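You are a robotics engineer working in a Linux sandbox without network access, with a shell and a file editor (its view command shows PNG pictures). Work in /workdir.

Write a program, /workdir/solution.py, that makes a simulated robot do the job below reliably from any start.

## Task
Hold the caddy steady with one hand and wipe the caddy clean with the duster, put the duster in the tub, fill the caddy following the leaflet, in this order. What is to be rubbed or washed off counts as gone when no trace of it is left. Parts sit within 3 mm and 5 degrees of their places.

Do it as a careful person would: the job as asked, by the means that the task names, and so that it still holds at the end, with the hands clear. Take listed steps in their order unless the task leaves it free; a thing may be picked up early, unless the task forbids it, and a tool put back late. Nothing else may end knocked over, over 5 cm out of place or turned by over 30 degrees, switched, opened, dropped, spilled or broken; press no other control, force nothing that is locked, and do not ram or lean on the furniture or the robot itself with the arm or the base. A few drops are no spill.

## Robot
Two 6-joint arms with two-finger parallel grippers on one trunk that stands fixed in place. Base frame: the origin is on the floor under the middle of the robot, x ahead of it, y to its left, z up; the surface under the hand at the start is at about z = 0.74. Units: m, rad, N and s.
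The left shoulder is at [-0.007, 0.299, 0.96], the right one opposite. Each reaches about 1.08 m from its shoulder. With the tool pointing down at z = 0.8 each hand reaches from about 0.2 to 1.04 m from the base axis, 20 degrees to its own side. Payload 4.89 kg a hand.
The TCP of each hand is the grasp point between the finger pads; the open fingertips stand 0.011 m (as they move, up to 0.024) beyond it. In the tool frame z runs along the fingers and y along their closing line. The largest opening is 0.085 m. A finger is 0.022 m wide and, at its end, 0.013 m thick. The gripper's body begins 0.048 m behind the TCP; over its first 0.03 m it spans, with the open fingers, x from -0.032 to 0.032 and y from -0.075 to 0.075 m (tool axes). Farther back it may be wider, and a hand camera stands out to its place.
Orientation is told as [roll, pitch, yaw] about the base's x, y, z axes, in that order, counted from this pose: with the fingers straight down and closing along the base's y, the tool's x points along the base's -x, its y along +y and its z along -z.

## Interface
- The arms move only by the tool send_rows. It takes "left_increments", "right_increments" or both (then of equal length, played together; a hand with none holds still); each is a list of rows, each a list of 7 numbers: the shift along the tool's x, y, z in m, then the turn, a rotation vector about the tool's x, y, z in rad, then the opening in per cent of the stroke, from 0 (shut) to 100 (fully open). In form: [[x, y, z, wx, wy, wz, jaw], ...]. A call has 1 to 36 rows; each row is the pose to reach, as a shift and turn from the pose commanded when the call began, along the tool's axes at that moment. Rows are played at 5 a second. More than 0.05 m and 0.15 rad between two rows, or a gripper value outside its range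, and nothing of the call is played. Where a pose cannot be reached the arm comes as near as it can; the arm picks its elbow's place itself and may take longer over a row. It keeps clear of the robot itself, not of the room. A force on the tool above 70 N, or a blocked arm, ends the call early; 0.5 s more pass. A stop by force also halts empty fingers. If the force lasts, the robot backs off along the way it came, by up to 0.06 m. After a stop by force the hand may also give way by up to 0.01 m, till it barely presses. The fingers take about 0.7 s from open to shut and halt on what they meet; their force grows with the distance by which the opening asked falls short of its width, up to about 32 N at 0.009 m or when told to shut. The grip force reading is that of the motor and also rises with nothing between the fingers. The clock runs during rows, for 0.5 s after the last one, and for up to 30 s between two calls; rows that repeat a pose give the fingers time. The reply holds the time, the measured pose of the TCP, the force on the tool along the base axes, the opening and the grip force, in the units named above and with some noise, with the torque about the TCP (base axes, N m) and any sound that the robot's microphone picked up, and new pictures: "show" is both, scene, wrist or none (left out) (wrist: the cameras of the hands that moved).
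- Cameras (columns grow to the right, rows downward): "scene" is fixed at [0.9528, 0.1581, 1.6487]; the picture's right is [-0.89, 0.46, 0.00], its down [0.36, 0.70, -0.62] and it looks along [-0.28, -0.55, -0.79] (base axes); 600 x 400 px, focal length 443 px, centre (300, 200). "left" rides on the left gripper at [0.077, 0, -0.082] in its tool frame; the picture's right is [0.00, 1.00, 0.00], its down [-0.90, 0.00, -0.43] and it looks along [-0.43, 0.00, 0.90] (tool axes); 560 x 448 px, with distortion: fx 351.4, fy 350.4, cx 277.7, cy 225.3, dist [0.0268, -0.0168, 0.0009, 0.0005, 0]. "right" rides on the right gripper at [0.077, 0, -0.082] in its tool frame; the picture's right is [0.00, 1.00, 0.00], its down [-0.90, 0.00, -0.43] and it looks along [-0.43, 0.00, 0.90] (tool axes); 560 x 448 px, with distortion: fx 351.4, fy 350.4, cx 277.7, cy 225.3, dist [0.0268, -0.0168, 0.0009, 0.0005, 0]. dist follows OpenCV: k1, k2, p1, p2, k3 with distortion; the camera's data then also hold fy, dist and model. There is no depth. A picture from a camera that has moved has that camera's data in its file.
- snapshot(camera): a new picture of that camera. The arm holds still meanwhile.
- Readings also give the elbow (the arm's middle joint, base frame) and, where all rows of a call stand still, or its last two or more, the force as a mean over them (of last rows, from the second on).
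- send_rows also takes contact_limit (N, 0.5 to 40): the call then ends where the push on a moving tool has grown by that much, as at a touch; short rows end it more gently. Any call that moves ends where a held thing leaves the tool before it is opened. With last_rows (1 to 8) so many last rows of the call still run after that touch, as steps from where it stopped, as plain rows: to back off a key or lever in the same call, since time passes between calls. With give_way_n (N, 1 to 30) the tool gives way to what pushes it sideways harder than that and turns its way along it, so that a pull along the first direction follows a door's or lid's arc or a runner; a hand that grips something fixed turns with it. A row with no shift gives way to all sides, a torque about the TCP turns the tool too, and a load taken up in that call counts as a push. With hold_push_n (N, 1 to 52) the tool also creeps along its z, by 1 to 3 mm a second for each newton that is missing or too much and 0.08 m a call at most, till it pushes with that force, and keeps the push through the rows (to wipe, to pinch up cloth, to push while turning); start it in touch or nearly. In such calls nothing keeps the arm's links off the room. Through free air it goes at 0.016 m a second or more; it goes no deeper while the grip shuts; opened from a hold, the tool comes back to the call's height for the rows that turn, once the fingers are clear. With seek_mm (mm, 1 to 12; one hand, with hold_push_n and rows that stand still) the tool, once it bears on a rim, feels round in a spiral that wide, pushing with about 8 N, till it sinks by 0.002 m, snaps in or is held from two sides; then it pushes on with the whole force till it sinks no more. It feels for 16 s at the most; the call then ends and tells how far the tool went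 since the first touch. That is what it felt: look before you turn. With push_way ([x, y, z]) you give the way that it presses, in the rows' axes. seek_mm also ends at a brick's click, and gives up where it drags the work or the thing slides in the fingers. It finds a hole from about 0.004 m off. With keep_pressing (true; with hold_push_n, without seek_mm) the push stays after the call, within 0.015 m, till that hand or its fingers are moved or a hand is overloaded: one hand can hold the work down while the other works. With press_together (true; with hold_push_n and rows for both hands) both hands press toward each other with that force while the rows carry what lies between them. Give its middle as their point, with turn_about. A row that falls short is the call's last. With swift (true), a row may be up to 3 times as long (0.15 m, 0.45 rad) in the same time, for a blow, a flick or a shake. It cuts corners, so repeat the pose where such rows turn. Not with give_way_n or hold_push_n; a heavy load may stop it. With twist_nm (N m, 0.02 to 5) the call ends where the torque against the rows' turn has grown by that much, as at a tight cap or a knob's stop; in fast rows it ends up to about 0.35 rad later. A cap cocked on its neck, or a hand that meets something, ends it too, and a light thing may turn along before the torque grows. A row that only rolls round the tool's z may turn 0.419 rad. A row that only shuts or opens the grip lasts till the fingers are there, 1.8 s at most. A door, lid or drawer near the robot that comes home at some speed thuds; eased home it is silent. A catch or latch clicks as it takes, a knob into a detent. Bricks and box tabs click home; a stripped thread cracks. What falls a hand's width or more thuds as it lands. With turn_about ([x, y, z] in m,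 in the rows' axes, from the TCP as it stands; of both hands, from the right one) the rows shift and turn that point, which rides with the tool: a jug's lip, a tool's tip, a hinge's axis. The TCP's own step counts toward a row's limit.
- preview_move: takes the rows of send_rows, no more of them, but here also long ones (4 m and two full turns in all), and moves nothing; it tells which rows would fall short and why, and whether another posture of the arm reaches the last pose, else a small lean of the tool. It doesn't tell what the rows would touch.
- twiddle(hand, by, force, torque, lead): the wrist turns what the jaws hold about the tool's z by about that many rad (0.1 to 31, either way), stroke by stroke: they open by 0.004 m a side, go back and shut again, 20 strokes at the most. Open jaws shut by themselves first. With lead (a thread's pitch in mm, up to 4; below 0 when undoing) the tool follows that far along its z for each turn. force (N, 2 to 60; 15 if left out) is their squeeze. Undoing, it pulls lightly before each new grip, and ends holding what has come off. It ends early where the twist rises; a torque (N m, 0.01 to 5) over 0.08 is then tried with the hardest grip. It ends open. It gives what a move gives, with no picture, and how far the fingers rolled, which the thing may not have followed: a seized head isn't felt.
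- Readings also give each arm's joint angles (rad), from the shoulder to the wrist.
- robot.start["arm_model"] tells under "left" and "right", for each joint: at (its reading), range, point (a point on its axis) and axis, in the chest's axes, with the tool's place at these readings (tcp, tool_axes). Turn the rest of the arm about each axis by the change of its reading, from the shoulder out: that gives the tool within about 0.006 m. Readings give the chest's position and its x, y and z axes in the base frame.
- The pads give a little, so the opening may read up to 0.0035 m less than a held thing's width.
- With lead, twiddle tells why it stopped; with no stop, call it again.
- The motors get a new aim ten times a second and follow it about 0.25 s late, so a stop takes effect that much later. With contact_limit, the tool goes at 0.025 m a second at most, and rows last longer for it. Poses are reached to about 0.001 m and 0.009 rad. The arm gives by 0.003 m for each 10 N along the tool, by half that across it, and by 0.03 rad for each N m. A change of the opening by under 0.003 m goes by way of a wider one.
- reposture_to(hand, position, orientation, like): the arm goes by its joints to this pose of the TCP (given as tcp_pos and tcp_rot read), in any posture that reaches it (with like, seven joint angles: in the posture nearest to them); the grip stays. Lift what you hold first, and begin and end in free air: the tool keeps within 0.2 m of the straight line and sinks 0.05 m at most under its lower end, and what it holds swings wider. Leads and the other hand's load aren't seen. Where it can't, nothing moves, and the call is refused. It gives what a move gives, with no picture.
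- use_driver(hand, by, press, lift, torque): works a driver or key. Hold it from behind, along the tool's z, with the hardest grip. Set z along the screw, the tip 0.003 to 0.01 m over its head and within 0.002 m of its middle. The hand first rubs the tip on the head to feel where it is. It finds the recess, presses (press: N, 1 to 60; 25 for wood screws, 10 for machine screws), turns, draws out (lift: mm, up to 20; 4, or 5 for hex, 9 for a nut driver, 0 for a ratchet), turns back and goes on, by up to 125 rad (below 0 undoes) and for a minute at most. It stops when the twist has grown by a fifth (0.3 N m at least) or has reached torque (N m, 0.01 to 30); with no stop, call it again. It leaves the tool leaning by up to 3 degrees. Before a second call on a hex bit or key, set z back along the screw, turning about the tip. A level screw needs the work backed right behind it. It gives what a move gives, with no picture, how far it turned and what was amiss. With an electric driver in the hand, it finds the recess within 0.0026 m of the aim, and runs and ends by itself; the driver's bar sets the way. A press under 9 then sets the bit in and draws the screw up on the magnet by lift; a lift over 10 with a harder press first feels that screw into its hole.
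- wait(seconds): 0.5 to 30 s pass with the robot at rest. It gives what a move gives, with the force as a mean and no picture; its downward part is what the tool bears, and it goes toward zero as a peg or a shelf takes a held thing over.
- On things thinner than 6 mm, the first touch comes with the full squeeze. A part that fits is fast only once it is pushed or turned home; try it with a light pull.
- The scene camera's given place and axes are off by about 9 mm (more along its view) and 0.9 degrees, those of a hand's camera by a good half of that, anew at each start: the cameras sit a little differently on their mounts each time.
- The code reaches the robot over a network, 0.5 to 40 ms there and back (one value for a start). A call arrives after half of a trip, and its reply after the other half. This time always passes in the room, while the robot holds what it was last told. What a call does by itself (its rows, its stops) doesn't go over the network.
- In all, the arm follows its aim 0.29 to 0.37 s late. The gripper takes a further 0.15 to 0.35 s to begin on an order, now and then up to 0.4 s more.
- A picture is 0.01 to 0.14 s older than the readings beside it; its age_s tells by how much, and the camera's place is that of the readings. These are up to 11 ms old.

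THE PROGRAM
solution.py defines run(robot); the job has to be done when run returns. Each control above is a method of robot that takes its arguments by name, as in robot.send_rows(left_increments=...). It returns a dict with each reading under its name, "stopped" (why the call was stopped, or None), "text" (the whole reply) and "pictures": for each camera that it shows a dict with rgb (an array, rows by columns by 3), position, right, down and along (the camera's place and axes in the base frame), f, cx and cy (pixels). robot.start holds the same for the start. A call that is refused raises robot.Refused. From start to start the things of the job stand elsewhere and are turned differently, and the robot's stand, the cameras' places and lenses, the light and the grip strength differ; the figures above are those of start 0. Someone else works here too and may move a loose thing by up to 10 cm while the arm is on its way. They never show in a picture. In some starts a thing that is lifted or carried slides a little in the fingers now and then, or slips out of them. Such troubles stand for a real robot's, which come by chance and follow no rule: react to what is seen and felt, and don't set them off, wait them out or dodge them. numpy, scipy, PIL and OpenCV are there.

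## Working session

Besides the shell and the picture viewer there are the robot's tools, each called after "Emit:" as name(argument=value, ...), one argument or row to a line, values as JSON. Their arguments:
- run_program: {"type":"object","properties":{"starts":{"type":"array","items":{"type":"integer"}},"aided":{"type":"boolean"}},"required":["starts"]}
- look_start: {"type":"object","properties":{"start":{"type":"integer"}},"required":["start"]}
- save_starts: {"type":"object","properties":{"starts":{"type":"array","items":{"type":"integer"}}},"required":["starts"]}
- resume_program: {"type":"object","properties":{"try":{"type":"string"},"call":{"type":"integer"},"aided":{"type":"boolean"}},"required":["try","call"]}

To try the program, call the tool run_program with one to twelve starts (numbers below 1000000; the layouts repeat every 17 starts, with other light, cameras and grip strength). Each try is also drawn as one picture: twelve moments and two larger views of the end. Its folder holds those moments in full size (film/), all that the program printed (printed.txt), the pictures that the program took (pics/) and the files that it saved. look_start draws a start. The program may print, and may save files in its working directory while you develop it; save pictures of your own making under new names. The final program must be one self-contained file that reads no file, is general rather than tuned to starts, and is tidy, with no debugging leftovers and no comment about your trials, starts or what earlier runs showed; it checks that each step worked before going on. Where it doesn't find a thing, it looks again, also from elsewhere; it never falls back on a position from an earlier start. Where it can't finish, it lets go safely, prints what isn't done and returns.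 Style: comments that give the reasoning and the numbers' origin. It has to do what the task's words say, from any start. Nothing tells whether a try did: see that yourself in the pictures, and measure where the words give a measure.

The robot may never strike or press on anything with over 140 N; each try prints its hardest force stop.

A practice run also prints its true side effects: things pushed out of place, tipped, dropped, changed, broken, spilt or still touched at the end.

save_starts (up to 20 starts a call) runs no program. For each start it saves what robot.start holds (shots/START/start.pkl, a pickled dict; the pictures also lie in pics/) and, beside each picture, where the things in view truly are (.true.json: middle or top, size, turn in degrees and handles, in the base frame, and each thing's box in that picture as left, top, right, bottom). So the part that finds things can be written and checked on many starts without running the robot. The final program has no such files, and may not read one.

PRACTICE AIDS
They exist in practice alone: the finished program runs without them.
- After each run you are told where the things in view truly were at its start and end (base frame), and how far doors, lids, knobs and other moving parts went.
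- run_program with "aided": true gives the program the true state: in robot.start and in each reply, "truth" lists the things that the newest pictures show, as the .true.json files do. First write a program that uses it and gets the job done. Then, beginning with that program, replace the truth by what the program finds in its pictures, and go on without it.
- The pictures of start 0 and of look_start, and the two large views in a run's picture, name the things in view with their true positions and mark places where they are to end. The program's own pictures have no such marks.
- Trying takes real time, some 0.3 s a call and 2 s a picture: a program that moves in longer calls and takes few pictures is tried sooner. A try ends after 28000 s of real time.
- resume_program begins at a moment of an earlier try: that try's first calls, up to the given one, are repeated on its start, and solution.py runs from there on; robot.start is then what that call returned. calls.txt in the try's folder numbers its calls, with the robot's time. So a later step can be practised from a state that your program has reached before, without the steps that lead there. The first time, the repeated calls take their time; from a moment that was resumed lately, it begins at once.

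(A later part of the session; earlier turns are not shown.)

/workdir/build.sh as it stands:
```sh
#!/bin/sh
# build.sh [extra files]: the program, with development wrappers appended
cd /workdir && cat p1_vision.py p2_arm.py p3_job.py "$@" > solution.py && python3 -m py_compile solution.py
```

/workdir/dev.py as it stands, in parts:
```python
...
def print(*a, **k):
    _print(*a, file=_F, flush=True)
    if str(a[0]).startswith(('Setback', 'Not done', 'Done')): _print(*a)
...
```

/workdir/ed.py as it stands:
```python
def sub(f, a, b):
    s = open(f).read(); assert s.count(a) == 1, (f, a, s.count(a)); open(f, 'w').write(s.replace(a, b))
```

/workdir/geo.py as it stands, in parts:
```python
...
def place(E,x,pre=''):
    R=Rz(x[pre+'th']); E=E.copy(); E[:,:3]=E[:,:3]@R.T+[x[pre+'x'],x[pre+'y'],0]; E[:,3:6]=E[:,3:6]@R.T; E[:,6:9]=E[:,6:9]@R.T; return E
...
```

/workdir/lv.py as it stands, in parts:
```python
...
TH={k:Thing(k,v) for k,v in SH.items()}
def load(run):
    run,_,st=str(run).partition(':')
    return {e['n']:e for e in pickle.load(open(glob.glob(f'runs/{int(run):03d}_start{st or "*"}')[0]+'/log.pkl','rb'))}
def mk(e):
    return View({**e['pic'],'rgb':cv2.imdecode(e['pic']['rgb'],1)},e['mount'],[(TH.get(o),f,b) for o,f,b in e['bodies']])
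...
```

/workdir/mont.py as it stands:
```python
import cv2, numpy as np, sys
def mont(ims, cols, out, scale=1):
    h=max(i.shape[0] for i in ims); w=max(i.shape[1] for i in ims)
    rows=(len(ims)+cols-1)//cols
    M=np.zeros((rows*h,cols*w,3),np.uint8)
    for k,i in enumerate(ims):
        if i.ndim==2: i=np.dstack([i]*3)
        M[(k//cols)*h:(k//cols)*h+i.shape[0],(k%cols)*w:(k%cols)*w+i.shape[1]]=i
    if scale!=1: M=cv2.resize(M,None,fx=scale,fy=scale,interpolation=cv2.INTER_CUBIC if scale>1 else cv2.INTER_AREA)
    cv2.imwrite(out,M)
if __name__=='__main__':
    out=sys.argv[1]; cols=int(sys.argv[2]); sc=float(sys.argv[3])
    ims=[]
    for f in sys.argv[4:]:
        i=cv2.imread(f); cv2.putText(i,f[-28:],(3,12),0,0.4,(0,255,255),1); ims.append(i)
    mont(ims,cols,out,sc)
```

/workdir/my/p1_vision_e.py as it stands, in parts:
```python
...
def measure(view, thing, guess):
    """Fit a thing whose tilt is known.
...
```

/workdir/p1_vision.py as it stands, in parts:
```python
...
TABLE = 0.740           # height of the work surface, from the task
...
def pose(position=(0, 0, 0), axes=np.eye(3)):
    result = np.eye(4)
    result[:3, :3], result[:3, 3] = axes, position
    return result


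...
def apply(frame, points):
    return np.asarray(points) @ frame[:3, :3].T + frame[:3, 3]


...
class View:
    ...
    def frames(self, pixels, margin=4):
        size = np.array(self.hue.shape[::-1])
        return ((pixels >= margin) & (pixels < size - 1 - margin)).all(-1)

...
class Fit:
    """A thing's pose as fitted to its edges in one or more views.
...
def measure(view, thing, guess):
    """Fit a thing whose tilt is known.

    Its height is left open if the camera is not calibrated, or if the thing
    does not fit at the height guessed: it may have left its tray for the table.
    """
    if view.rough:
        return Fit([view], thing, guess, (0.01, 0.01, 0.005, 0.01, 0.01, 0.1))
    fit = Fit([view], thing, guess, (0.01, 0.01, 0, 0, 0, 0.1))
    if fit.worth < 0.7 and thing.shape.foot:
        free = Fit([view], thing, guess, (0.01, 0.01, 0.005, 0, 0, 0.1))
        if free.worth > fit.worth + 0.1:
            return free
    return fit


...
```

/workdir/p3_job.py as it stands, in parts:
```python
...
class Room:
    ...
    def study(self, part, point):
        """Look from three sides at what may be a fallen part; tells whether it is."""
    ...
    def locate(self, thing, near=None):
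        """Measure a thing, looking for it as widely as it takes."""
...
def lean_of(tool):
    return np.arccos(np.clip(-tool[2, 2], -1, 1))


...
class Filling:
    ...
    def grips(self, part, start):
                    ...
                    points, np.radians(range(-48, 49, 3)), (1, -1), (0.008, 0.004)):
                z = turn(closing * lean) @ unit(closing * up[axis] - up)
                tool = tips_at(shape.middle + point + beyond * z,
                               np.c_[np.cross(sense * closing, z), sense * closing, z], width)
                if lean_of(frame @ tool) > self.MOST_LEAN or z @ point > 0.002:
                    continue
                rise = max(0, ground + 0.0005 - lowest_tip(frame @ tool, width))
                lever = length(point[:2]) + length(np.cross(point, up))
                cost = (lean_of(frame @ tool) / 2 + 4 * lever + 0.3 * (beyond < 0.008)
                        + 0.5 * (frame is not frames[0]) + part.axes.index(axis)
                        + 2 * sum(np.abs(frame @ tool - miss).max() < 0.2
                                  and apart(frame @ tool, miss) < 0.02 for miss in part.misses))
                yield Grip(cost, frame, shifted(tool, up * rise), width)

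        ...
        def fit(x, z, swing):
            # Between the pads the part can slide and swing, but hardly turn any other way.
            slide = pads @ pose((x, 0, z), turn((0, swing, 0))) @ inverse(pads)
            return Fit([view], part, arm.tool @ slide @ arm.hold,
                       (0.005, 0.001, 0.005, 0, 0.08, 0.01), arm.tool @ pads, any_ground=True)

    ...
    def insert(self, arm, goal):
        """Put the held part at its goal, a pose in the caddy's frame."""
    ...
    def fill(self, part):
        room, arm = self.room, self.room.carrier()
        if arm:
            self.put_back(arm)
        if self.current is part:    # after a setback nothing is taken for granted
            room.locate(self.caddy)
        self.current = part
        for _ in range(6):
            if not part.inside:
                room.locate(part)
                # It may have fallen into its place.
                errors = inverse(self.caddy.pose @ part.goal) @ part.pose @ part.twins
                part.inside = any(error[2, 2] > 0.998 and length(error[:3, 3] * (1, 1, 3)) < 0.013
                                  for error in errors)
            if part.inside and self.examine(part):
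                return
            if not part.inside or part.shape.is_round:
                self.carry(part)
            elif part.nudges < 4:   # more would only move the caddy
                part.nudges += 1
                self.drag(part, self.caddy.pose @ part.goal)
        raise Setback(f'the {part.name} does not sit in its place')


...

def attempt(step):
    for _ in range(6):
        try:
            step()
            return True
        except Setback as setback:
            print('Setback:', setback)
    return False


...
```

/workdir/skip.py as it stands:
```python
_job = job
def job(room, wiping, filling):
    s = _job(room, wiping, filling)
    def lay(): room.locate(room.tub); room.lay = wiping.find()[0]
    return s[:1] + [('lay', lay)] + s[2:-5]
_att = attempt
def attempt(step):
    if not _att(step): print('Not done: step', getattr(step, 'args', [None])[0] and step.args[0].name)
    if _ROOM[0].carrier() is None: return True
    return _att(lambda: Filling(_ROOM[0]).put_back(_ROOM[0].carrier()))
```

```bash
cd /workdir; cat ev.sh; ls runs | tail -12; grep -l "missed the divider" runs/0[23]*/*/log.txt runs/0[23]*/log.txt 2>/dev/null; ls runs/034* | head -20
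```

```text
#!/bin/sh
# ev.sh RUN START PATTERN BEFORE AFTER: log lines round a pattern, without the bulk
grep -v "<genexpr>" runs/$1_start$2/log.txt | grep -B$4 -A$5 -- "$3" | cut -c1-185 | sed 's/^\[ *\([0-9.]*\) *[0-9]*s c\([0-9]*\)\]/\1 c\2/'
033_start33
033_start9
034_start101
034_start104
034_start109
034_start110
034_start111
034_start112
034_start113
034_start114
034_start115
034_start116
runs/031_start52/log.txt
runs/031_start58/log.txt
runs/031_start67/log.txt
runs/031_start68/log.txt
runs/034_start101:
calls.txt
film
film.png
log.pkl
log.txt
pics
printed.txt
solution.py

runs/034_start104:
calls.txt
film
film.png
log.pkl
log.txt
pics
printed.txt
solution.py
```

```bash
cd /workdir; for s in 52 58 67 68; do echo "== $s"; grep -B14 "missed the divider" runs/031_start$s/log.txt | grep -E "STUDY|plan|grip|feel|missed|recognise" | cut -c1-200 | sed 's/^\[ *\([0-9.]*\) *[0-9]*s c\([0-9]*\)\]/\1/' | head -24; done
```

```text
== 52
434.3   fit v46 recognise divider (866.0 249.7 765.6 | 125.9 72.7 22.4) d (0.1 0.2 -0.3 | 0.2 0.1 0.0) sup 0.17 sh 0.88 col 0.00 w 0.07 sp 1.43
437.7   fit v47 recognise divider (779.7 196.9 740.1 | 0.0 0.0 -117.1) d (-1.0 8.2 0.0 | 0.0 0.0 -0.5) sup 0.79 sh 0.86 col 0.97 w 0.79 sp 1.27
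437.7   plan divider left w56 lean 0>0 tip [ 0.  0. 60.] to (763.1 257.6 743.5 | 0.0 0.0 -101.4) True
446.2   fit v48 recognise divider (778.9 199.9 740.1 | 0.0 0.0 -117.5) d (-2.3 -2.1 0.0 | 0.0 0.0 -0.4) sup 0.68 sh 0.74 col 1.00 w 0.68 sp 0.15
446.2   fit v48 recognise divider (779.4 204.0 733.3 | 0.0 0.0 -117.5) d (-6.2 -3.5 -6.8 | 0.0 0.0 -0.4) sup 0.90 sh 0.72 col 1.00 w 0.90 sp 0.55
449.9   feel False err [-0.4 -0.3 -0.9] F [0.0, 0.5, -0.9]
452.1   grip 0 0.0661 34.2
453.8   grip 0.07050000000000001 0.0703 0.0
Setback: the fingers missed the divider
533.3   fit v55 recognise divider (910.0 229.4 753.7 | -87.7 -75.2 150.4) d (0.0 -0.7 -1.0 | -0.2 -0.1 0.1) sup 0.21 sh 0.86 col 0.00 w 0.09 sp 1.47
536.5   fit v56 recognise divider (807.6 205.6 735.3 | 0.0 0.0 46.5) d (0.4 3.4 0.0 | 0.0 0.0 0.9) sup 0.58 sh 0.78 col 0.81 w 0.58 sp 0.42
536.5   fit v56 recognise divider (807.8 205.7 733.3 | 0.0 0.0 46.7) d (0.6 3.3 -2.0 | 0.0 0.0 1.1) sup 0.62 sh 0.75 col 0.81 w 0.62 sp 4.40
536.5   plan divider left w56 lean 0>0 tip [ 0.  0. 60.] to (810.1 264.4 743.5 | 0.0 0.0 62.9) True
543.9   fit v57 recognise divider (814.3 204.7 735.3 | 0.0 0.0 45.8) d (4.3 1.9 0.0 | 0.0 0.0 -1.2) sup 0.92 sh 0.78 col 1.00 w 0.92 sp 0.12
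547.5   feel False err [ 0.3 -1.   0. ] F [0.2, 0.4, -0.2]
549.4   grip 0 0.0661 34.4
550.9   grip 0.07050000000000001 0.0703 0.2
Setback: the fingers missed the divider
== 58
563.6   fit v57 recognise caddy (725.7 242.7 740.0 | 0.0 0.0 16.9) d (0.0 0.3 0.0 | 0.0 0.0 -0.0) sup 0.83 sh 1.00 col 1.00 w 0.83 sp 0.08
567.0   fit v58 recognise divider (937.1 -35.9 757.4 | 85.8 -72.1 -143.4) d (2.2 -2.4 0.8 | -0.0 -0.2 -0.2) sup 1.00 sh 0.57 col 0.82 w 1.00 sp 1.20
567.0   plan divider None
567.0   plan divider right w56 lean 18>2 tip [ 0.  3. 38.] to (815.3 -34.7 813.5 | -0.2 -90.0 0.0) False
612.8   fit v59 recognise divider (936.0 -36.1 757.9 | 92.2 -71.5 -150.5) d (2.0 -0.5 0.4 | -0.4 -2.4 -0.8) sup 1.00 sh 1.00 col 0.97 w 1.00 sp 0.38
616.2   feel False err [-0.3  2.8 -0. ] F [-0.1, -0.9, 0.3]
619.1   grip 0 0.0 34.0
621.3   grip 0.07050000000000001 0.0703 0.1
Setback: the fingers missed the divider
637.9   fit v61 recognise divider (939.8 -31.9 756.8 | 86.3 -72.3 -138.7) d (-0.8 4.7 1.5 | 5.1 1.2 0.1) sup 0.44 sh 0.57 col 0.17 w 0.25 sp 1.70
665.8 STUDY 63 divider [ 0.916 -0.004  0.77 ] (array([ 0.921, -0.001,  0.758]), array([ 0.5 , -0.87,  0.02]), np.float64(0.98)) [([0.921, -0.002, 0.757], 90), ([0.707, 0.198, 0.782], 0)]
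665.8   plan divider None
665.8   plan divider right w56 lean 19>1 tip [ 0. -3. 68.] to (739.3 -34.5 813.5 | 179.8 -90.0 0.0) False
698.5   fit v66 recognise divider (902.0 31.6 758.6 | -91.0 -71.1 -148.4) d (1.6 -0.4 0.7 | 0.2 -1.6 0.3) sup 1.00 sh 0.97 col 1.00 w 1.00 sp 0.35
702.0   feel False err [ 1.5  0.3 -0.2] F [0.5, 0.3, -0.1]
703.8   grip 0 0.0 33.8
705.9   grip 0.07050000000000001 0.0709 0.1
Setback: the fingers missed the divider
718.3   fit v67 recognise caddy (725.9 242.6 740.0 | 0.0 0.0 16.9) d (0.4 -0.1 0.0 | 0.0 0.0 -0.0) sup 0.83 sh 1.00 col 1.00 w 0.83 sp 0.08
729.4   fit v68 recognise divider (903.6 33.0 756.6 | -88.5 -72.1 -151.3) d (-0.8 -1.5 -0.5 | -0.1 -0.7 -0.7) sup 1.00 sh 1.00 col 0.94 w 1.00 sp 0.92
729.4   plan divider None
729.4   plan divider right w56 lean 19>1 tip [ 0. -3. 68.] to (739.3 -34.5 813.5 | 179.8 -90.0 0.0) False
764.6   fit v69 recognise divider (902.6 32.3 757.7 | -88.9 -70.9 -150.9) d (1.2 1.0 0.2 | -0.1 -0.8 0.4) sup 1.00 sh 1.00 col 0.84 w 1.00 sp 0.41
768.1   feel False err [-1.2 -0.2 -0.3] F [-1.0, -0.1, -0.8]
== 67
220.3   fit v37 recognise divider (655.4 -540.9 745.0 | 0.0 0.0 95.0) d (-6.0 -5.8 0.0 | 0.0 0.0 -0.6) sup 0.44 sh 1.00 col 0.89 w 0.44 sp 0.70
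220.3   fit v37 recognise divider (655.3 -540.8 745.6 | 0.0 0.0 94.9) d (-5.9 -5.7 0.6 | 0.0 0.0 -0.7) sup 0.45 sh 1.00 col 0.89 w 0.45 sp 4.38
235.8 STUDY 38 divider [ 0.657 -0.522  0.77 ] (array([ 0.663, -0.521,  0.752]), array([-0.99, -0.05,  0.16]), np.float64(1.0)) [([0.691, -0.679, 0.783], 0), ([0.663, -0.521, 0.751], 99)]
235.8   plan divider None
235.8   plan divider right w56 lean 23>12 tip [-2.  2. 11.] to (538.7 -615.4 813.5 | -107.7 90.0 0.0) False
271.3   fit v41 recognise divider (700.6 -518.7 746.7 | 42.9 77.9 -133.3) d (-0.2 -0.4 0.2 | -0.1 0.2 -0.7) sup 1.00 sh 1.00 col 0.87 w 1.00 sp 0.33
275.0   feel False err [ 0.7 -0.3  0.5] F [-0.4, 0.6, 0.1]
277.5   grip 0 0.0001 20.9
279.6   grip 0.07050000000000001 0.0705 0.0
Setback: the fingers missed the divider
== 68
496.9   fit v54 recognise caddy (708.7 -338.2 740.0 | 0.0 0.0 -40.7) d (-0.5 -0.2 0.0 | 0.0 0.0 0.0) sup 0.94 sh 1.00 col 1.00 w 0.94 sp 0.09
499.9   fit v55 recognise divider (729.0 -501.1 745.0 | 0.0 0.0 45.6) d (-0.3 5.6 0.0 | 0.0 0.0 -0.7) sup 0.77 sh 1.00 col 1.00 w 0.77 sp 0.32
499.9   plan divider right w56 lean 9>9 tip [-1.  0. 60.] to (709.7 -290.3 743.5 | 0.0 0.0 49.3) True
508.2   fit v56 recognise divider (731.0 -502.4 745.0 | 0.0 0.0 48.8) d (0.5 -2.2 0.0 | 0.0 0.0 3.2) sup 0.25 sh 1.00 col 0.10 w 0.12 sp 0.54
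508.2   fit v56 recognise divider (730.2 -501.8 728.3 | 0.0 0.0 45.1) d (0.4 -1.3 -16.7 | 0.0 0.0 -0.5) sup 0.78 sh 1.00 col 1.00 w 0.78 sp 0.97
512.1   feel True err [ 0.9 -0.4  5. ] F [-0.3, 0.9, 1.4]
513.1   grip 0.07050000000000001 0.0712 0.2
Setback: the fingers missed the divider
542.3   fit v60 recognise caddy (708.9 -338.2 740.0 | 0.0 0.0 -40.6) d (-0.3 -0.2 -0.0 | 0.0 0.0 0.0) sup 0.94 sh 1.00 col 1.00 w 0.94 sp 0.09
545.2   fit v61 recognise divider (730.9 -499.6 728.3 | 0.0 0.0 45.7) d (0.3 -0.1 0.0 | 0.0 0.0 0.4) sup 0.81 sh 1.00 col 1.00 w 0.81 sp 0.38
545.2   plan divider right w56 lean 21>21 tip [-3.  0. 61.] to (709.8 -290.3 743.5 | 0.0 0.0 49.3) True
553.9   fit v62 recognise divider (732.2 -501.0 728.3 | 0.0 0.0 45.1) d (-0.1 -1.8 0.0 | 0.0 0.0 -0.7) sup 0.78 sh 1.00 col 1.00 w 0.78 sp 0.51
557.5   feel True err [0.6 0.4 5.3] F [-0.5, 0.2, 1.3]
558.5   grip 0.07050000000000001 0.0713 0.5
Setback: the fingers missed the divider
```

```bash
cd /workdir; grep -E "tissue pack|Setback|STUDY" runs/034_start110/log.txt | grep -v "<genexpr>" | cut -c1-190 | sed 's/^\[ *\([0-9.]*\) *[0-9]*s c\([0-9]*\)\]/\1/' | head -50
```

```text
0.0   sight v1 tissue pack (805.3 -30.3 741.3 | -0.2 -0.4 -0.5) 0.82 (803.6 -62.8 744.2 | -0.2 -0.4 -0.7) 0.63
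228.2 locate tissue pack
228.2 confirm tissue pack 
237.9   fit v21 recognise tissue pack (806.7 -34.4 745.0 | 0.0 0.0 0.5) d (1.4 -4.1 0.0 | 0.0 0.0 1.0) sup 0.00 sh 1.00 col 0.27 w 0.00 sp 0.30
237.9   fit v21 recognise tissue pack (806.8 -34.5 744.6 | 0.0 0.0 0.5) d (1.5 -4.2 -0.4 | 0.0 0.0 1.0) sup 0.00 sh 1.00 col 0.27 w 0.00 sp 0.91
237.9   sight v21 tissue pack (776.3 -34.6 745.0 | 0.0 0.0 0.0) 0.74
343.9 locate tissue pack
343.9 confirm tissue pack 
354.6   fit v36 recognise tissue pack (776.4 -34.9 745.0 | 0.0 0.0 0.0) d (0.0 -0.4 0.0 | 0.0 0.0 -0.0) sup 0.82 sh 1.00 col 1.00 w 0.82 sp 0.16
354.6   plan tissue pack left w50 lean 0>0 tip [ 0.  0. 50.] to (775.7 279.4 743.5 | 0.0 0.0 7.3) True
354.6 take tissue pack left 
369.1   fit v37 recognise tissue pack (776.5 -35.3 745.0 | 0.0 0.0 0.3) d (0.1 -0.4 0.0 | 0.0 0.0 0.3) sup 0.86 sh 1.00 col 0.94 w 0.86 sp 0.10
Setback: the tissue pack slipped out of the left hand
383.0 locate tissue pack
383.0 confirm tissue pack 
385.6   fit v39 recognise tissue pack (773.6 184.6 864.5 | -0.2 -0.2 4.9) d (-2.1 0.7 0.0 | 0.0 -0.0 0.3) sup 0.09 sh 1.00 col 0.08 w 0.04 sp 0.74
385.6   fit v39 recognise tissue pack (773.9 184.0 863.8 | -0.2 -0.2 4.9) d (-1.9 0.1 -0.7 | 0.0 -0.0 0.3) sup 0.09 sh 1.00 col 0.08 w 0.04 sp 1.42
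385.6   sight v39 tissue pack
388.3   sight v40 tissue pack (778.5 53.1 745.0 | 0.0 0.0 1.9) 0.65
388.3 confirm tissue pack 
391.4   fit v41 recognise tissue pack (777.6 53.2 745.0 | 0.0 0.0 2.1) d (-0.9 0.1 0.0 | 0.0 0.0 0.2) sup 0.61 sh 1.00 col 1.00 w 0.61 sp 0.22
391.4   fit v41 recognise tissue pack (777.1 53.7 747.4 | 0.0 0.0 1.9) d (-1.4 0.7 2.4 | 0.0 0.0 0.0) sup 0.59 sh 1.00 col 1.00 w 0.59 sp 0.46
391.4   plan tissue pack left w50 lean 0>0 tip [ 0.  0. 50.] to (775.9 279.5 743.5 | 0.0 0.0 7.3) True
391.4 take tissue pack left 
398.3   fit v42 recognise tissue pack (776.6 51.8 745.0 | 0.0 0.0 2.3) d (-1.1 -1.3 0.0 | 0.0 0.0 0.3) sup 0.57 sh 1.00 col 1.00 w 0.57 sp 0.13
398.3   fit v42 recognise tissue pack (776.6 53.0 747.0 | 0.0 0.0 2.4) d (-1.1 -0.1 2.0 | 0.0 0.0 0.4) sup 0.58 sh 1.00 col 1.00 w 0.58 sp 0.24
398.3   fit v42 stayed tissue pack (777.1 53.2 745.0 | 0.0 0.0 1.7) d (-0.6 0.1 0.0 | 0.0 0.0 -0.4) sup 0.34 sh 1.00 col 0.99 w 0.34 sp 0.13
398.3   sight v42 tissue pack
Setback: the tissue pack is not where it was
402.9 locate tissue pack
402.9 confirm tissue pack 
406.0   fit v44 recognise tissue pack (777.8 52.9 745.0 | 0.0 0.0 1.9) d (0.1 -0.3 0.0 | 0.0 0.0 -0.2) sup 0.66 sh 1.00 col 1.00 w 0.66 sp 0.20
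406.0   fit v44 recognise tissue pack (777.4 53.0 746.3 | 0.0 0.0 1.8) d (-0.2 -0.1 1.3 | 0.0 0.0 -0.2) sup 0.65 sh 1.00 col 1.00 w 0.65 sp 0.47
406.0   plan tissue pack left w50 lean 0>0 tip [ 0.  0. 50.] to (775.5 279.6 743.5 | 0.0 0.0 7.3) True
406.0 take tissue pack left 
414.9   fit v45 recognise tissue pack (776.2 52.6 745.0 | 0.0 0.0 2.8) d (-1.5 -0.2 -0.0 | 0.0 0.0 1.0) sup 0.59 sh 1.00 col 0.99 w 0.59 sp 0.10
414.9   fit v45 recognise tissue pack (776.7 53.3 750.3 | 0.0 0.0 2.5) d (-1.1 0.4 5.3 | 0.0 0.0 0.6) sup 0.62 sh 1.00 col 0.98 w 0.62 sp 0.21
414.9   fit v45 stayed tissue pack (776.4 52.6 745.0 | 0.0 0.0 2.6) d (-1.3 -0.2 0.0 | 0.0 0.0 0.8) sup 0.56 sh 1.00 col 0.99 w 0.56 sp 0.10
414.9   sight v45 tissue pack
Setback: the tissue pack is not where it was
422.2 locate tissue pack
422.2 confirm tissue pack 
425.2   fit v47 recognise tissue pack (777.8 52.8 745.0 | 0.0 0.0 1.9) d (0.0 -0.1 0.0 | 0.0 0.0 0.0) sup 0.61 sh 1.00 col 1.00 w 0.61 sp 0.21
425.2   fit v47 recognise tissue pack (777.3 53.3 747.0 | 0.0 0.0 1.8) d (-0.5 0.4 2.0 | 0.0 0.0 -0.0) sup 0.66 sh 1.00 col 1.00 w 0.66 sp 0.47
425.2   plan tissue pack left w50 lean 12>12 tip [ 0.  2. 50.] to (776.0 279.4 743.5 | 0.0 0.0 7.3) True
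425.2 take tissue pack left 
432.3   fit v48 recognise tissue pack (776.5 52.4 745.0 | 0.0 0.0 2.6) d (-1.3 -0.4 0.0 | 0.0 0.0 0.7) sup 0.62 sh 1.00 col 0.92 w 0.62 sp 0.12
432.3   fit v48 recognise tissue pack (776.4 53.5 748.2 | 0.0 0.0 2.3) d (-1.3 0.7 3.2 | 0.0 0.0 0.4) sup 0.59 sh 1.00 col 0.86 w 0.59 sp 0.22
442.9   truth tissue pack off [0. 1. 4.] yaw -83.0 tilt 2
442.9   fit v49 fit tissue pack (774.1 282.3 867.9 | 1.8 -0.4 7.6) d (-0.5 1.7 2.9 | 1.9 -0.0 0.2) sup 0.80 sh 0.59 col 0.60 w 0.80 sp 0.27
```

```bash
cd /workdir; cat > /tmp/e.py <<'EOF'
import sys; sys.path.insert(0, '/workdir')
from ed import sub
sub('p1_vision.py', '''    Its height is left open if the camera is not calibrated, or if the thing
    does not fit at the height guessed: it may have left its tray for the table.
    """''', '''    Its height is left open if the camera is not calibrated, or if the thing does not
    fit at the height guessed: it may have left its tray for the table, or a long one
    may lie with one end on a tray's rim.
    """''')
sub('p1_vision.py', '''        free = Fit([view], thing, guess, (0.01, 0.01, 0.005, 0, 0, 0.1))
        if free.worth > fit.worth + 0.1:
''', '''        tilt = 0.03 * (thing.shape.size[1] > 0.1)
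        free = Fit([view], thing, guess, (0.01, 0.01, 0.005, tilt, tilt, 0.1))
        if free.worth > fit.worth + 0.1 and free.pose[2, 3] > TABLE - 0.003:
''')
sub('p3_job.py', '''                room.locate(part)
                # It may have fallen into its place.
''', '''                room.locate(part)
                if len(part.misses) > 1:    # one view may have mistaken how it lies
                    room.study(part, apply(part.pose, part.shape.middle))
                # It may have fallen into its place.
''')
sub('p3_job.py', '''                cost = (lean_of(frame @ tool) / 2 + 4 * lever + 0.3 * (beyond < 0.008)
                        + 0.5 * (frame is not frames[0]) + part.axes.index(axis)
''', '''                # Of fingers that close aslant, the lower one keeps the other from going deep.
                cost = (lean_of(frame @ tool) / 2 + 4 * lever + 0.3 * (beyond < 0.008)
                        + 0.5 * (frame is not frames[0]) + part.axes.index(axis)
                        + 8 * abs(up[axis]) * (not shape.is_round)
''')
sub('p3_job.py', '''def attempt(step):
    for _ in range(6):''', '''def attempt(step):
    for _ in range(8):''')
EOF
python3 /tmp/e.py; ./build.sh; cat lv.py | head -40
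```

```text
"""lv.py RUN views [cols scale]: draw logged views with their fits"""
import sys,pickle,glob
exec(open('/workdir/p1_vision.py').read()+open('/workdir/p2_arm.py').read())
from mont import mont
SH={'caddy':CADDY,'tub':TUB,'divider':DIVIDER,'tissue pack':PACK,'lid':LID,**{c+' pot':Pot(c) for c in('purple','orange','green')}}
TH={k:Thing(k,v) for k,v in SH.items()}
def load(run):
    run,_,st=str(run).partition(':')
    return {e['n']:e for e in pickle.load(open(glob.glob(f'runs/{int(run):03d}_start{st or "*"}')[0]+'/log.pkl','rb'))}
def mk(e):
    return View({**e['pic'],'rgb':cv2.imdecode(e['pic']['rgb'],1)},e['mount'],[(TH.get(o),f,b) for o,f,b in e['bodies']])
def draw(v,fits,up=1):
    im=np.clip(v.rgb*150/v.grey,0,255).astype(np.uint8)[:,:,::-1].copy()
    if up!=1: im=cv2.resize(im,None,fx=up,fy=up,interpolation=cv2.INTER_CUBIC)
    for name,P,col in fits:
        if name not in TH: continue
        ed=TH[name].shape.edges((inverse(P)@v.camera)[:3,3]); pts=apply(P,ed[:,:3]); ok=v.shows(pts,TH[name])
        for p,o in zip((v.project(pts)+0.5)*up-0.5,ok):
            cv2.circle(im,tuple(int(x) for x in (p*16).round()),16,col if o else (90,90,90),-1,cv2.LINE_AA,4)
    return im
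def crop(v,name,P,up=4,pad=12,marks=True):
    im=draw(v,[(name,P,(0,255,0))] if marks else [],up)
    px=v.project(apply(P,lattice(TH[name].shape.boxes,2)))
    a=np.maximum(px.min(0)-pad,0).astype(int)*up; b=(px.max(0)+pad).astype(int)*up
    return im[a[1]:b[1],a[0]:b[0]]
if __name__=='__main__':
    L=load(sys.argv[1]); ims=[]
    cols=int(sys.argv[3]) if len(sys.argv)>3 else 3; sc=float(sys.argv[4]) if len(sys.argv)>4 else 1
    for n in eval(sys.argv[2]):
        e=L[n]; best={}
        for name,who,g,P,w in e['fits']:
            k=(name,who=='detect',tuple((P[:2,3]/0.03).round()) if name=='divider' else 0)
            if w>=best.get(k,(0.2,))[0]: best[k]=(w,P)
        fits=[(k[0],P,(0,255,0) if w>=0.7 else (0,0,255)) for k,(w,P) in best.items() if not k[1] or (k[0],False,k[2]) not in best]
        im=draw(mk(e),fits if len(sys.argv)<6 else [],max(1,sc)); cv2.putText(im,str(n),(3,16),0,0.6,(0,255,255),2); ims.append(im)
    mont(ims,cols,'my/a.png',min(1,sc))
```

```bash
cd /workdir; cat > t23.py <<'EOF'
from lv import *
import glob
def f(P): return (1000*P[:3,3]).round(1), np.degrees(Rotation.from_matrix(P[:3,:3]).as_euler('xyz')).round(1)
n=0; ch=0
for d in sorted(glob.glob('runs/034_start*'))+sorted(glob.glob('runs/030_start*')):
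    try: L={e['n']:e for e in pickle.load(open(d+'/log.pkl','rb'))}
    except Exception: continue
    for k,e in L.items():
        seen=set()
        for name,who,g,P,w in e['fits']:
            if name in ('tissue pack','lid') and who=='recognise' and name not in seen and e['mount'] is not None:
                seen.add(name); n+=1
                if w<0.7:
                    v=mk(e); r=measure(v,TH[name],g); print(d[5:],k,name,'old',round(w,2),'new',round(r.worth,2),round(1000*r.spread,2),*f(r.pose))
print(n)
EOF
python3 t23.py 2>&1 | tail -50
```

```text
034_start101 27 tissue pack old 0.28 new 0.87 0.47 [ 527.6 -579.9  744.6] [ -0.2  -0.9 -42.3]
034_start101 28 lid old 0.28 new 0.28 0.42 [ 445.4 -533.3  752.5] [  0.    0.  -42.4]
034_start104 21 tissue pack old 0.0 new 0.11 1.26 [741.1 -28.7 744.1] [-0.7 12.4 -0.4]
034_start104 22 lid old 0.0 new 0.0 1.56 [658.9 -11.6 752.5] [ 0.   0.  -0.2]
034_start104 37 tissue pack old 0.08 new 0.08 0.44 [774.9 -36.4 745. ] [0.  0.  0.1]
034_start104 39 tissue pack old 0.66 new 0.66 0.16 [749.4 -22.1 745. ] [ 0.  0. -0.]
034_start109 21 tissue pack old 0.1 new 0.1 0.32 [789.3 -49.9 745. ] [0. 0. 0.]
034_start109 22 lid old 0.63 new 0.63 0.21 [685.5 -44.9 752.5] [ 0.  0. -0.]
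034_start109 41 lid old 0.65 new 0.65 0.19 [685.4 -43.9 752.5] [ 0.  0. -0.]
034_start109 42 lid old 0.24 new 0.83 0.22 [685.9 -36.4 752.4] [0.3 0.3 0.2]
034_start110 21 tissue pack old 0.0 new 0.0 0.3 [806.7 -34.4 745. ] [0.  0.  0.5]
034_start110 22 lid old 0.18 new 0.18 0.31 [718.6 -35.  752.5] [ 0.   0.  -0.3]
034_start110 39 tissue pack old 0.04 new 0.04 0.74 [773.6 184.6 864.5] [-0.2 -0.2  4.9]
034_start110 41 tissue pack old 0.61 new 0.8 0.71 [785.6  53.6 746. ] [ 0.1 -7.2  2. ]
034_start110 42 tissue pack old 0.57 new 0.91 0.3 [777.6  55.1 749.4] [ 2.5 -1.1  2.4]
034_start110 44 tissue pack old 0.66 new 0.92 0.48 [777.4  54.6 747.8] [ 2.4 -0.4  2.4]
034_start110 45 tissue pack old 0.59 new 1.0 0.29 [777.4  54.9 748.8] [ 2.1 -0.7  2.4]
034_start110 47 tissue pack old 0.61 new 0.79 0.74 [785.8  53.2 745.5] [ 0.2 -7.1  2.1]
034_start110 48 tissue pack old 0.62 new 0.92 0.34 [777.6  54.9 749.2] [ 2.9 -1.1  2.4]
034_start111 26 tissue pack old 0.09 new 0.09 0.4 [ 536.9 -601.6  745. ] [  0.    0.  -44.5]
034_start111 27 lid old 0.11 new 0.11 0.48 [ 468.7 -519.   752.5] [  0.    0.  -44.6]
034_start111 42 tissue pack old 0.09 new 0.09 0.32 [ 526.2 -570.5  745. ] [  0.    0.  -44.2]
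034_start111 44 tissue pack old 0.14 new 0.14 0.23 [ 521.3 -573.2  745. ] [  0.    0.  -44.7]
034_start112 22 tissue pack old 0.05 new 0.05 0.67 [788.8 -19.7 745. ] [0.  0.  0.4]
034_start112 23 lid old 0.58 new 0.58 0.25 [685.3 -29.  752.5] [ 0.   0.  -0.1]
034_start113 21 tissue pack old 0.0 new 0.0 0.41 [805.7 -53.9 745. ] [ 0.   0.  -0.2]
034_start113 22 lid old 0.57 new 0.57 0.22 [686.1 -45.5 752.5] [ 0.   0.  -0.2]
034_start114 21 tissue pack old 0.0 new 0.0 0.3 [765.2 -51.1 745. ] [0.  0.  0.9]
034_start114 22 lid old 0.44 new 0.44 0.19 [675.7 -34.5 752.5] [0.  0.  0.1]
034_start115 24 tissue pack old 0.0 new 0.17 1.56 [766.3 -12.3 761.3] [-0.4 -0.8  3.8]
034_start115 25 lid old 0.08 new 0.08 0.87 [676.  -12.9 752.5] [ 0.   0.  -0.1]
034_start116 21 tissue pack old 0.0 new 0.0 0.32 [765.8 -47.5 745. ] [0.  0.  0.8]
034_start116 22 lid old 0.33 new 0.33 0.22 [676.5 -46.2 752.5] [ 0.  0. -0.]
030_start34 12 tissue pack old 0.0 new 0.0 0.37 [ 558.3 -633.2  745. ] [  0.    0.  -45.1]
030_start34 24 lid old 0.06 new 0.06 0.77 [ 491.5 -555.5  752.5] [  0.    0.  -44.8]
030_start34 46 lid old 0.08 new 0.27 0.93 [ 705.5 -374.3  855.3] [ -0.4   1.  -40.7]
030_start35 11 tissue pack old 0.0 new 0.19 1.16 [778.1 -35.6 748.4] [-2.3  8.6  0.4]
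030_start36 12 lid old 0.44 new 0.44 0.18 [676.4 -35.1 752.5] [0. 0. 0.]
030_start38 12 lid old 0.59 new 0.59 0.21 [686.6 -44.5 752.5] [0.  0.  0.1]
030_start43 11 tissue pack old 0.0 new 0.0 0.2 [ 510.8 -560.2  745. ] [  0.    0.  -45.1]
030_start43 12 lid old 0.19 new 0.19 0.21 [ 441.1 -490.9  752.5] [  0.   0. -45.]
030_start43 34 lid old 0.16 new 0.16 0.28 [ 719.7 -360.2  862.5] [ -0.2   0.  -46.9]
030_start50 11 tissue pack old 0.0 new 0.0 0.24 [ 507.2 -582.3  745. ] [  0.    0.  -41.6]
030_start50 12 lid old 0.34 new 0.34 0.18 [ 444.3 -517.9  752.5] [  0.    0.  -42.3]
030_start51 11 tissue pack old 0.08 new 0.08 0.53 [ 516.6 -534.6  745. ] [  0.    0.  -45.4]
030_start51 12 lid old 0.08 new 0.08 0.44 [ 457.7 -469.4  752.5] [  0.   0. -45.]
030_start60 12 lid old 0.25 new 0.25 0.4 [ 473.2 -497.5  752.5] [  0.   0. -45.]
112
```

```bash
cd /workdir; cat > /tmp/e.py <<'EOF'
import sys; sys.path.insert(0, '/workdir')
from ed import sub
sub('p1_vision.py', '''        free = Fit([view], thing, guess, (0.01, 0.01, 0.005, tilt, tilt, 0.1))
''', '''        free = Fit([view], thing, guess, (0.01, 0.01, 0.005, tilt, 0, 0.1),
                   guess @ pose(thing.shape.middle))
''')
EOF
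python3 /tmp/e.py; ./build.sh; python3 t23.py 2>&1 | awk '$(NF-1)!="0." || 1' | grep -vE "old ([0-9.]+) new \1 " | tail -30; python3 t18.py 2>&1 | tail -15
```

```text
034_start101 27 tissue pack old 0.28 new 0.85 0.44 [ 527.1 -579.2  744.3] [  0.    0.  -42.3]
034_start109 42 lid old 0.24 new 0.83 0.21 [686.  -36.4 752.3] [ 0.3 -0.   0.2]
034_start110 41 tissue pack old 0.61 new 0.84 0.42 [776.7  55.3 748.6] [ 2.7 -0.   2.4]
034_start110 42 tissue pack old 0.57 new 0.91 0.22 [776.5  55.  749.5] [ 2.5 -0.   2.4]
034_start110 44 tissue pack old 0.66 new 0.87 0.44 [777.1  54.5 747.6] [ 2.3 -0.   2.3]
034_start110 45 tissue pack old 0.59 new 1.0 0.21 [776.6  54.9 748.8] [ 2.1 -0.   2.5]
034_start110 47 tissue pack old 0.61 new 0.85 0.42 [777.   54.6 747.9] [ 2.2 -0.   2.3]
034_start110 48 tissue pack old 0.62 new 0.92 0.22 [776.4  54.9 749.2] [ 2.9 -0.   2.4]
034_start115 24 tissue pack old 0.0 new 0.16 1.17 [777.3  -6.7 744.3] [-1.3 -0.  -0.3]
030_start34 46 lid old 0.08 new 0.27 0.91 [ 705.9 -374.3  854.7] [ -0.5  -0.1 -40.7]
112
0 divider 2.6:r 3.6:r 2.1:r 3.1:r 1.5:r 2.5:r 1.0:r 2.0:r 0.5:- 1.5:r 1.0:- 2.0:r 1.5:r 2.5:r 2.1:r 3.1:r 2.6:r 3.6:r 15s
0 divider 2.6:r 3.6:r 2.1:r 3.1:r 1.5:r 2.5:r 1.0:r 2.0:r 0.5:- 1.5:r 1.0:- 2.0:r 1.5:r 2.5:r 2.1:r 3.1:r 2.6:r 3.6:r 17s
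0 purple pot 0.0:r 2.6:r 2.1:r 1.5:r 1.0:r 0.5:- 1.0:- 1.5:- 2.1:r 2.6:r 15s
0 orange pot 0.0:r 2.6:r 2.1:r 1.5:r 1.0:r 0.5:- 1.0:- 1.5:- 2.1:r 2.6:r 16s
0 green pot 0.0:r 2.6:r 2.1:r 1.5:r 1.0:r 0.5:- 1.0:- 1.5:- 2.1:r 2.6:r 15s
1 divider 2.6:l 3.6:l 2.1:l 3.1:r 1.5:l 2.5:r 1.0:l 2.0:r 0.5:l 1.5:l 1.0:l 2.0:r 1.5:l 2.5:l 2.1:l 3.1:r 2.6:l 3.6:r 20s
1 divider 2.6:l 3.6:l 2.1:l 3.1:r 1.5:l 2.5:r 1.0:l 2.0:l 0.5:l 1.5:l 1.0:l 2.0:l 1.5:l 2.5:l 2.1:l 3.1:r 2.6:l 3.6:r 19s
1 purple pot 0.0:r 2.6:- 2.1:- 1.5:l 1.0:l 0.5:r 1.0:r 1.5:r 2.1:r 2.6:r 18s
1 orange pot 0.0:l 2.6:- 2.1:- 1.5:r 1.0:l 0.5:l 1.0:l 1.5:l 2.1:r 2.6:r 16s
1 green pot 0.0:l 2.6:- 2.1:- 1.5:l 1.0:l 0.5:l 1.0:l 1.5:l 2.1:r 2.6:r 15s
```

```bash
cd /workdir; tail -2 runs/031_start58/solution.py; ./build.sh dev.py skip.py drop.py cfg.py; tail -2 solution.py
```

```text
Arm.run = _droprun
SEED = 6; CHANCE = dict(divider=0.8, pack=0.3, lid=0.3, pot=0.7)
Arm.run = _droprun
SEED = 6; CHANCE = dict(divider=0.8, pack=0.3, lid=0.3, pot=0.7)
```

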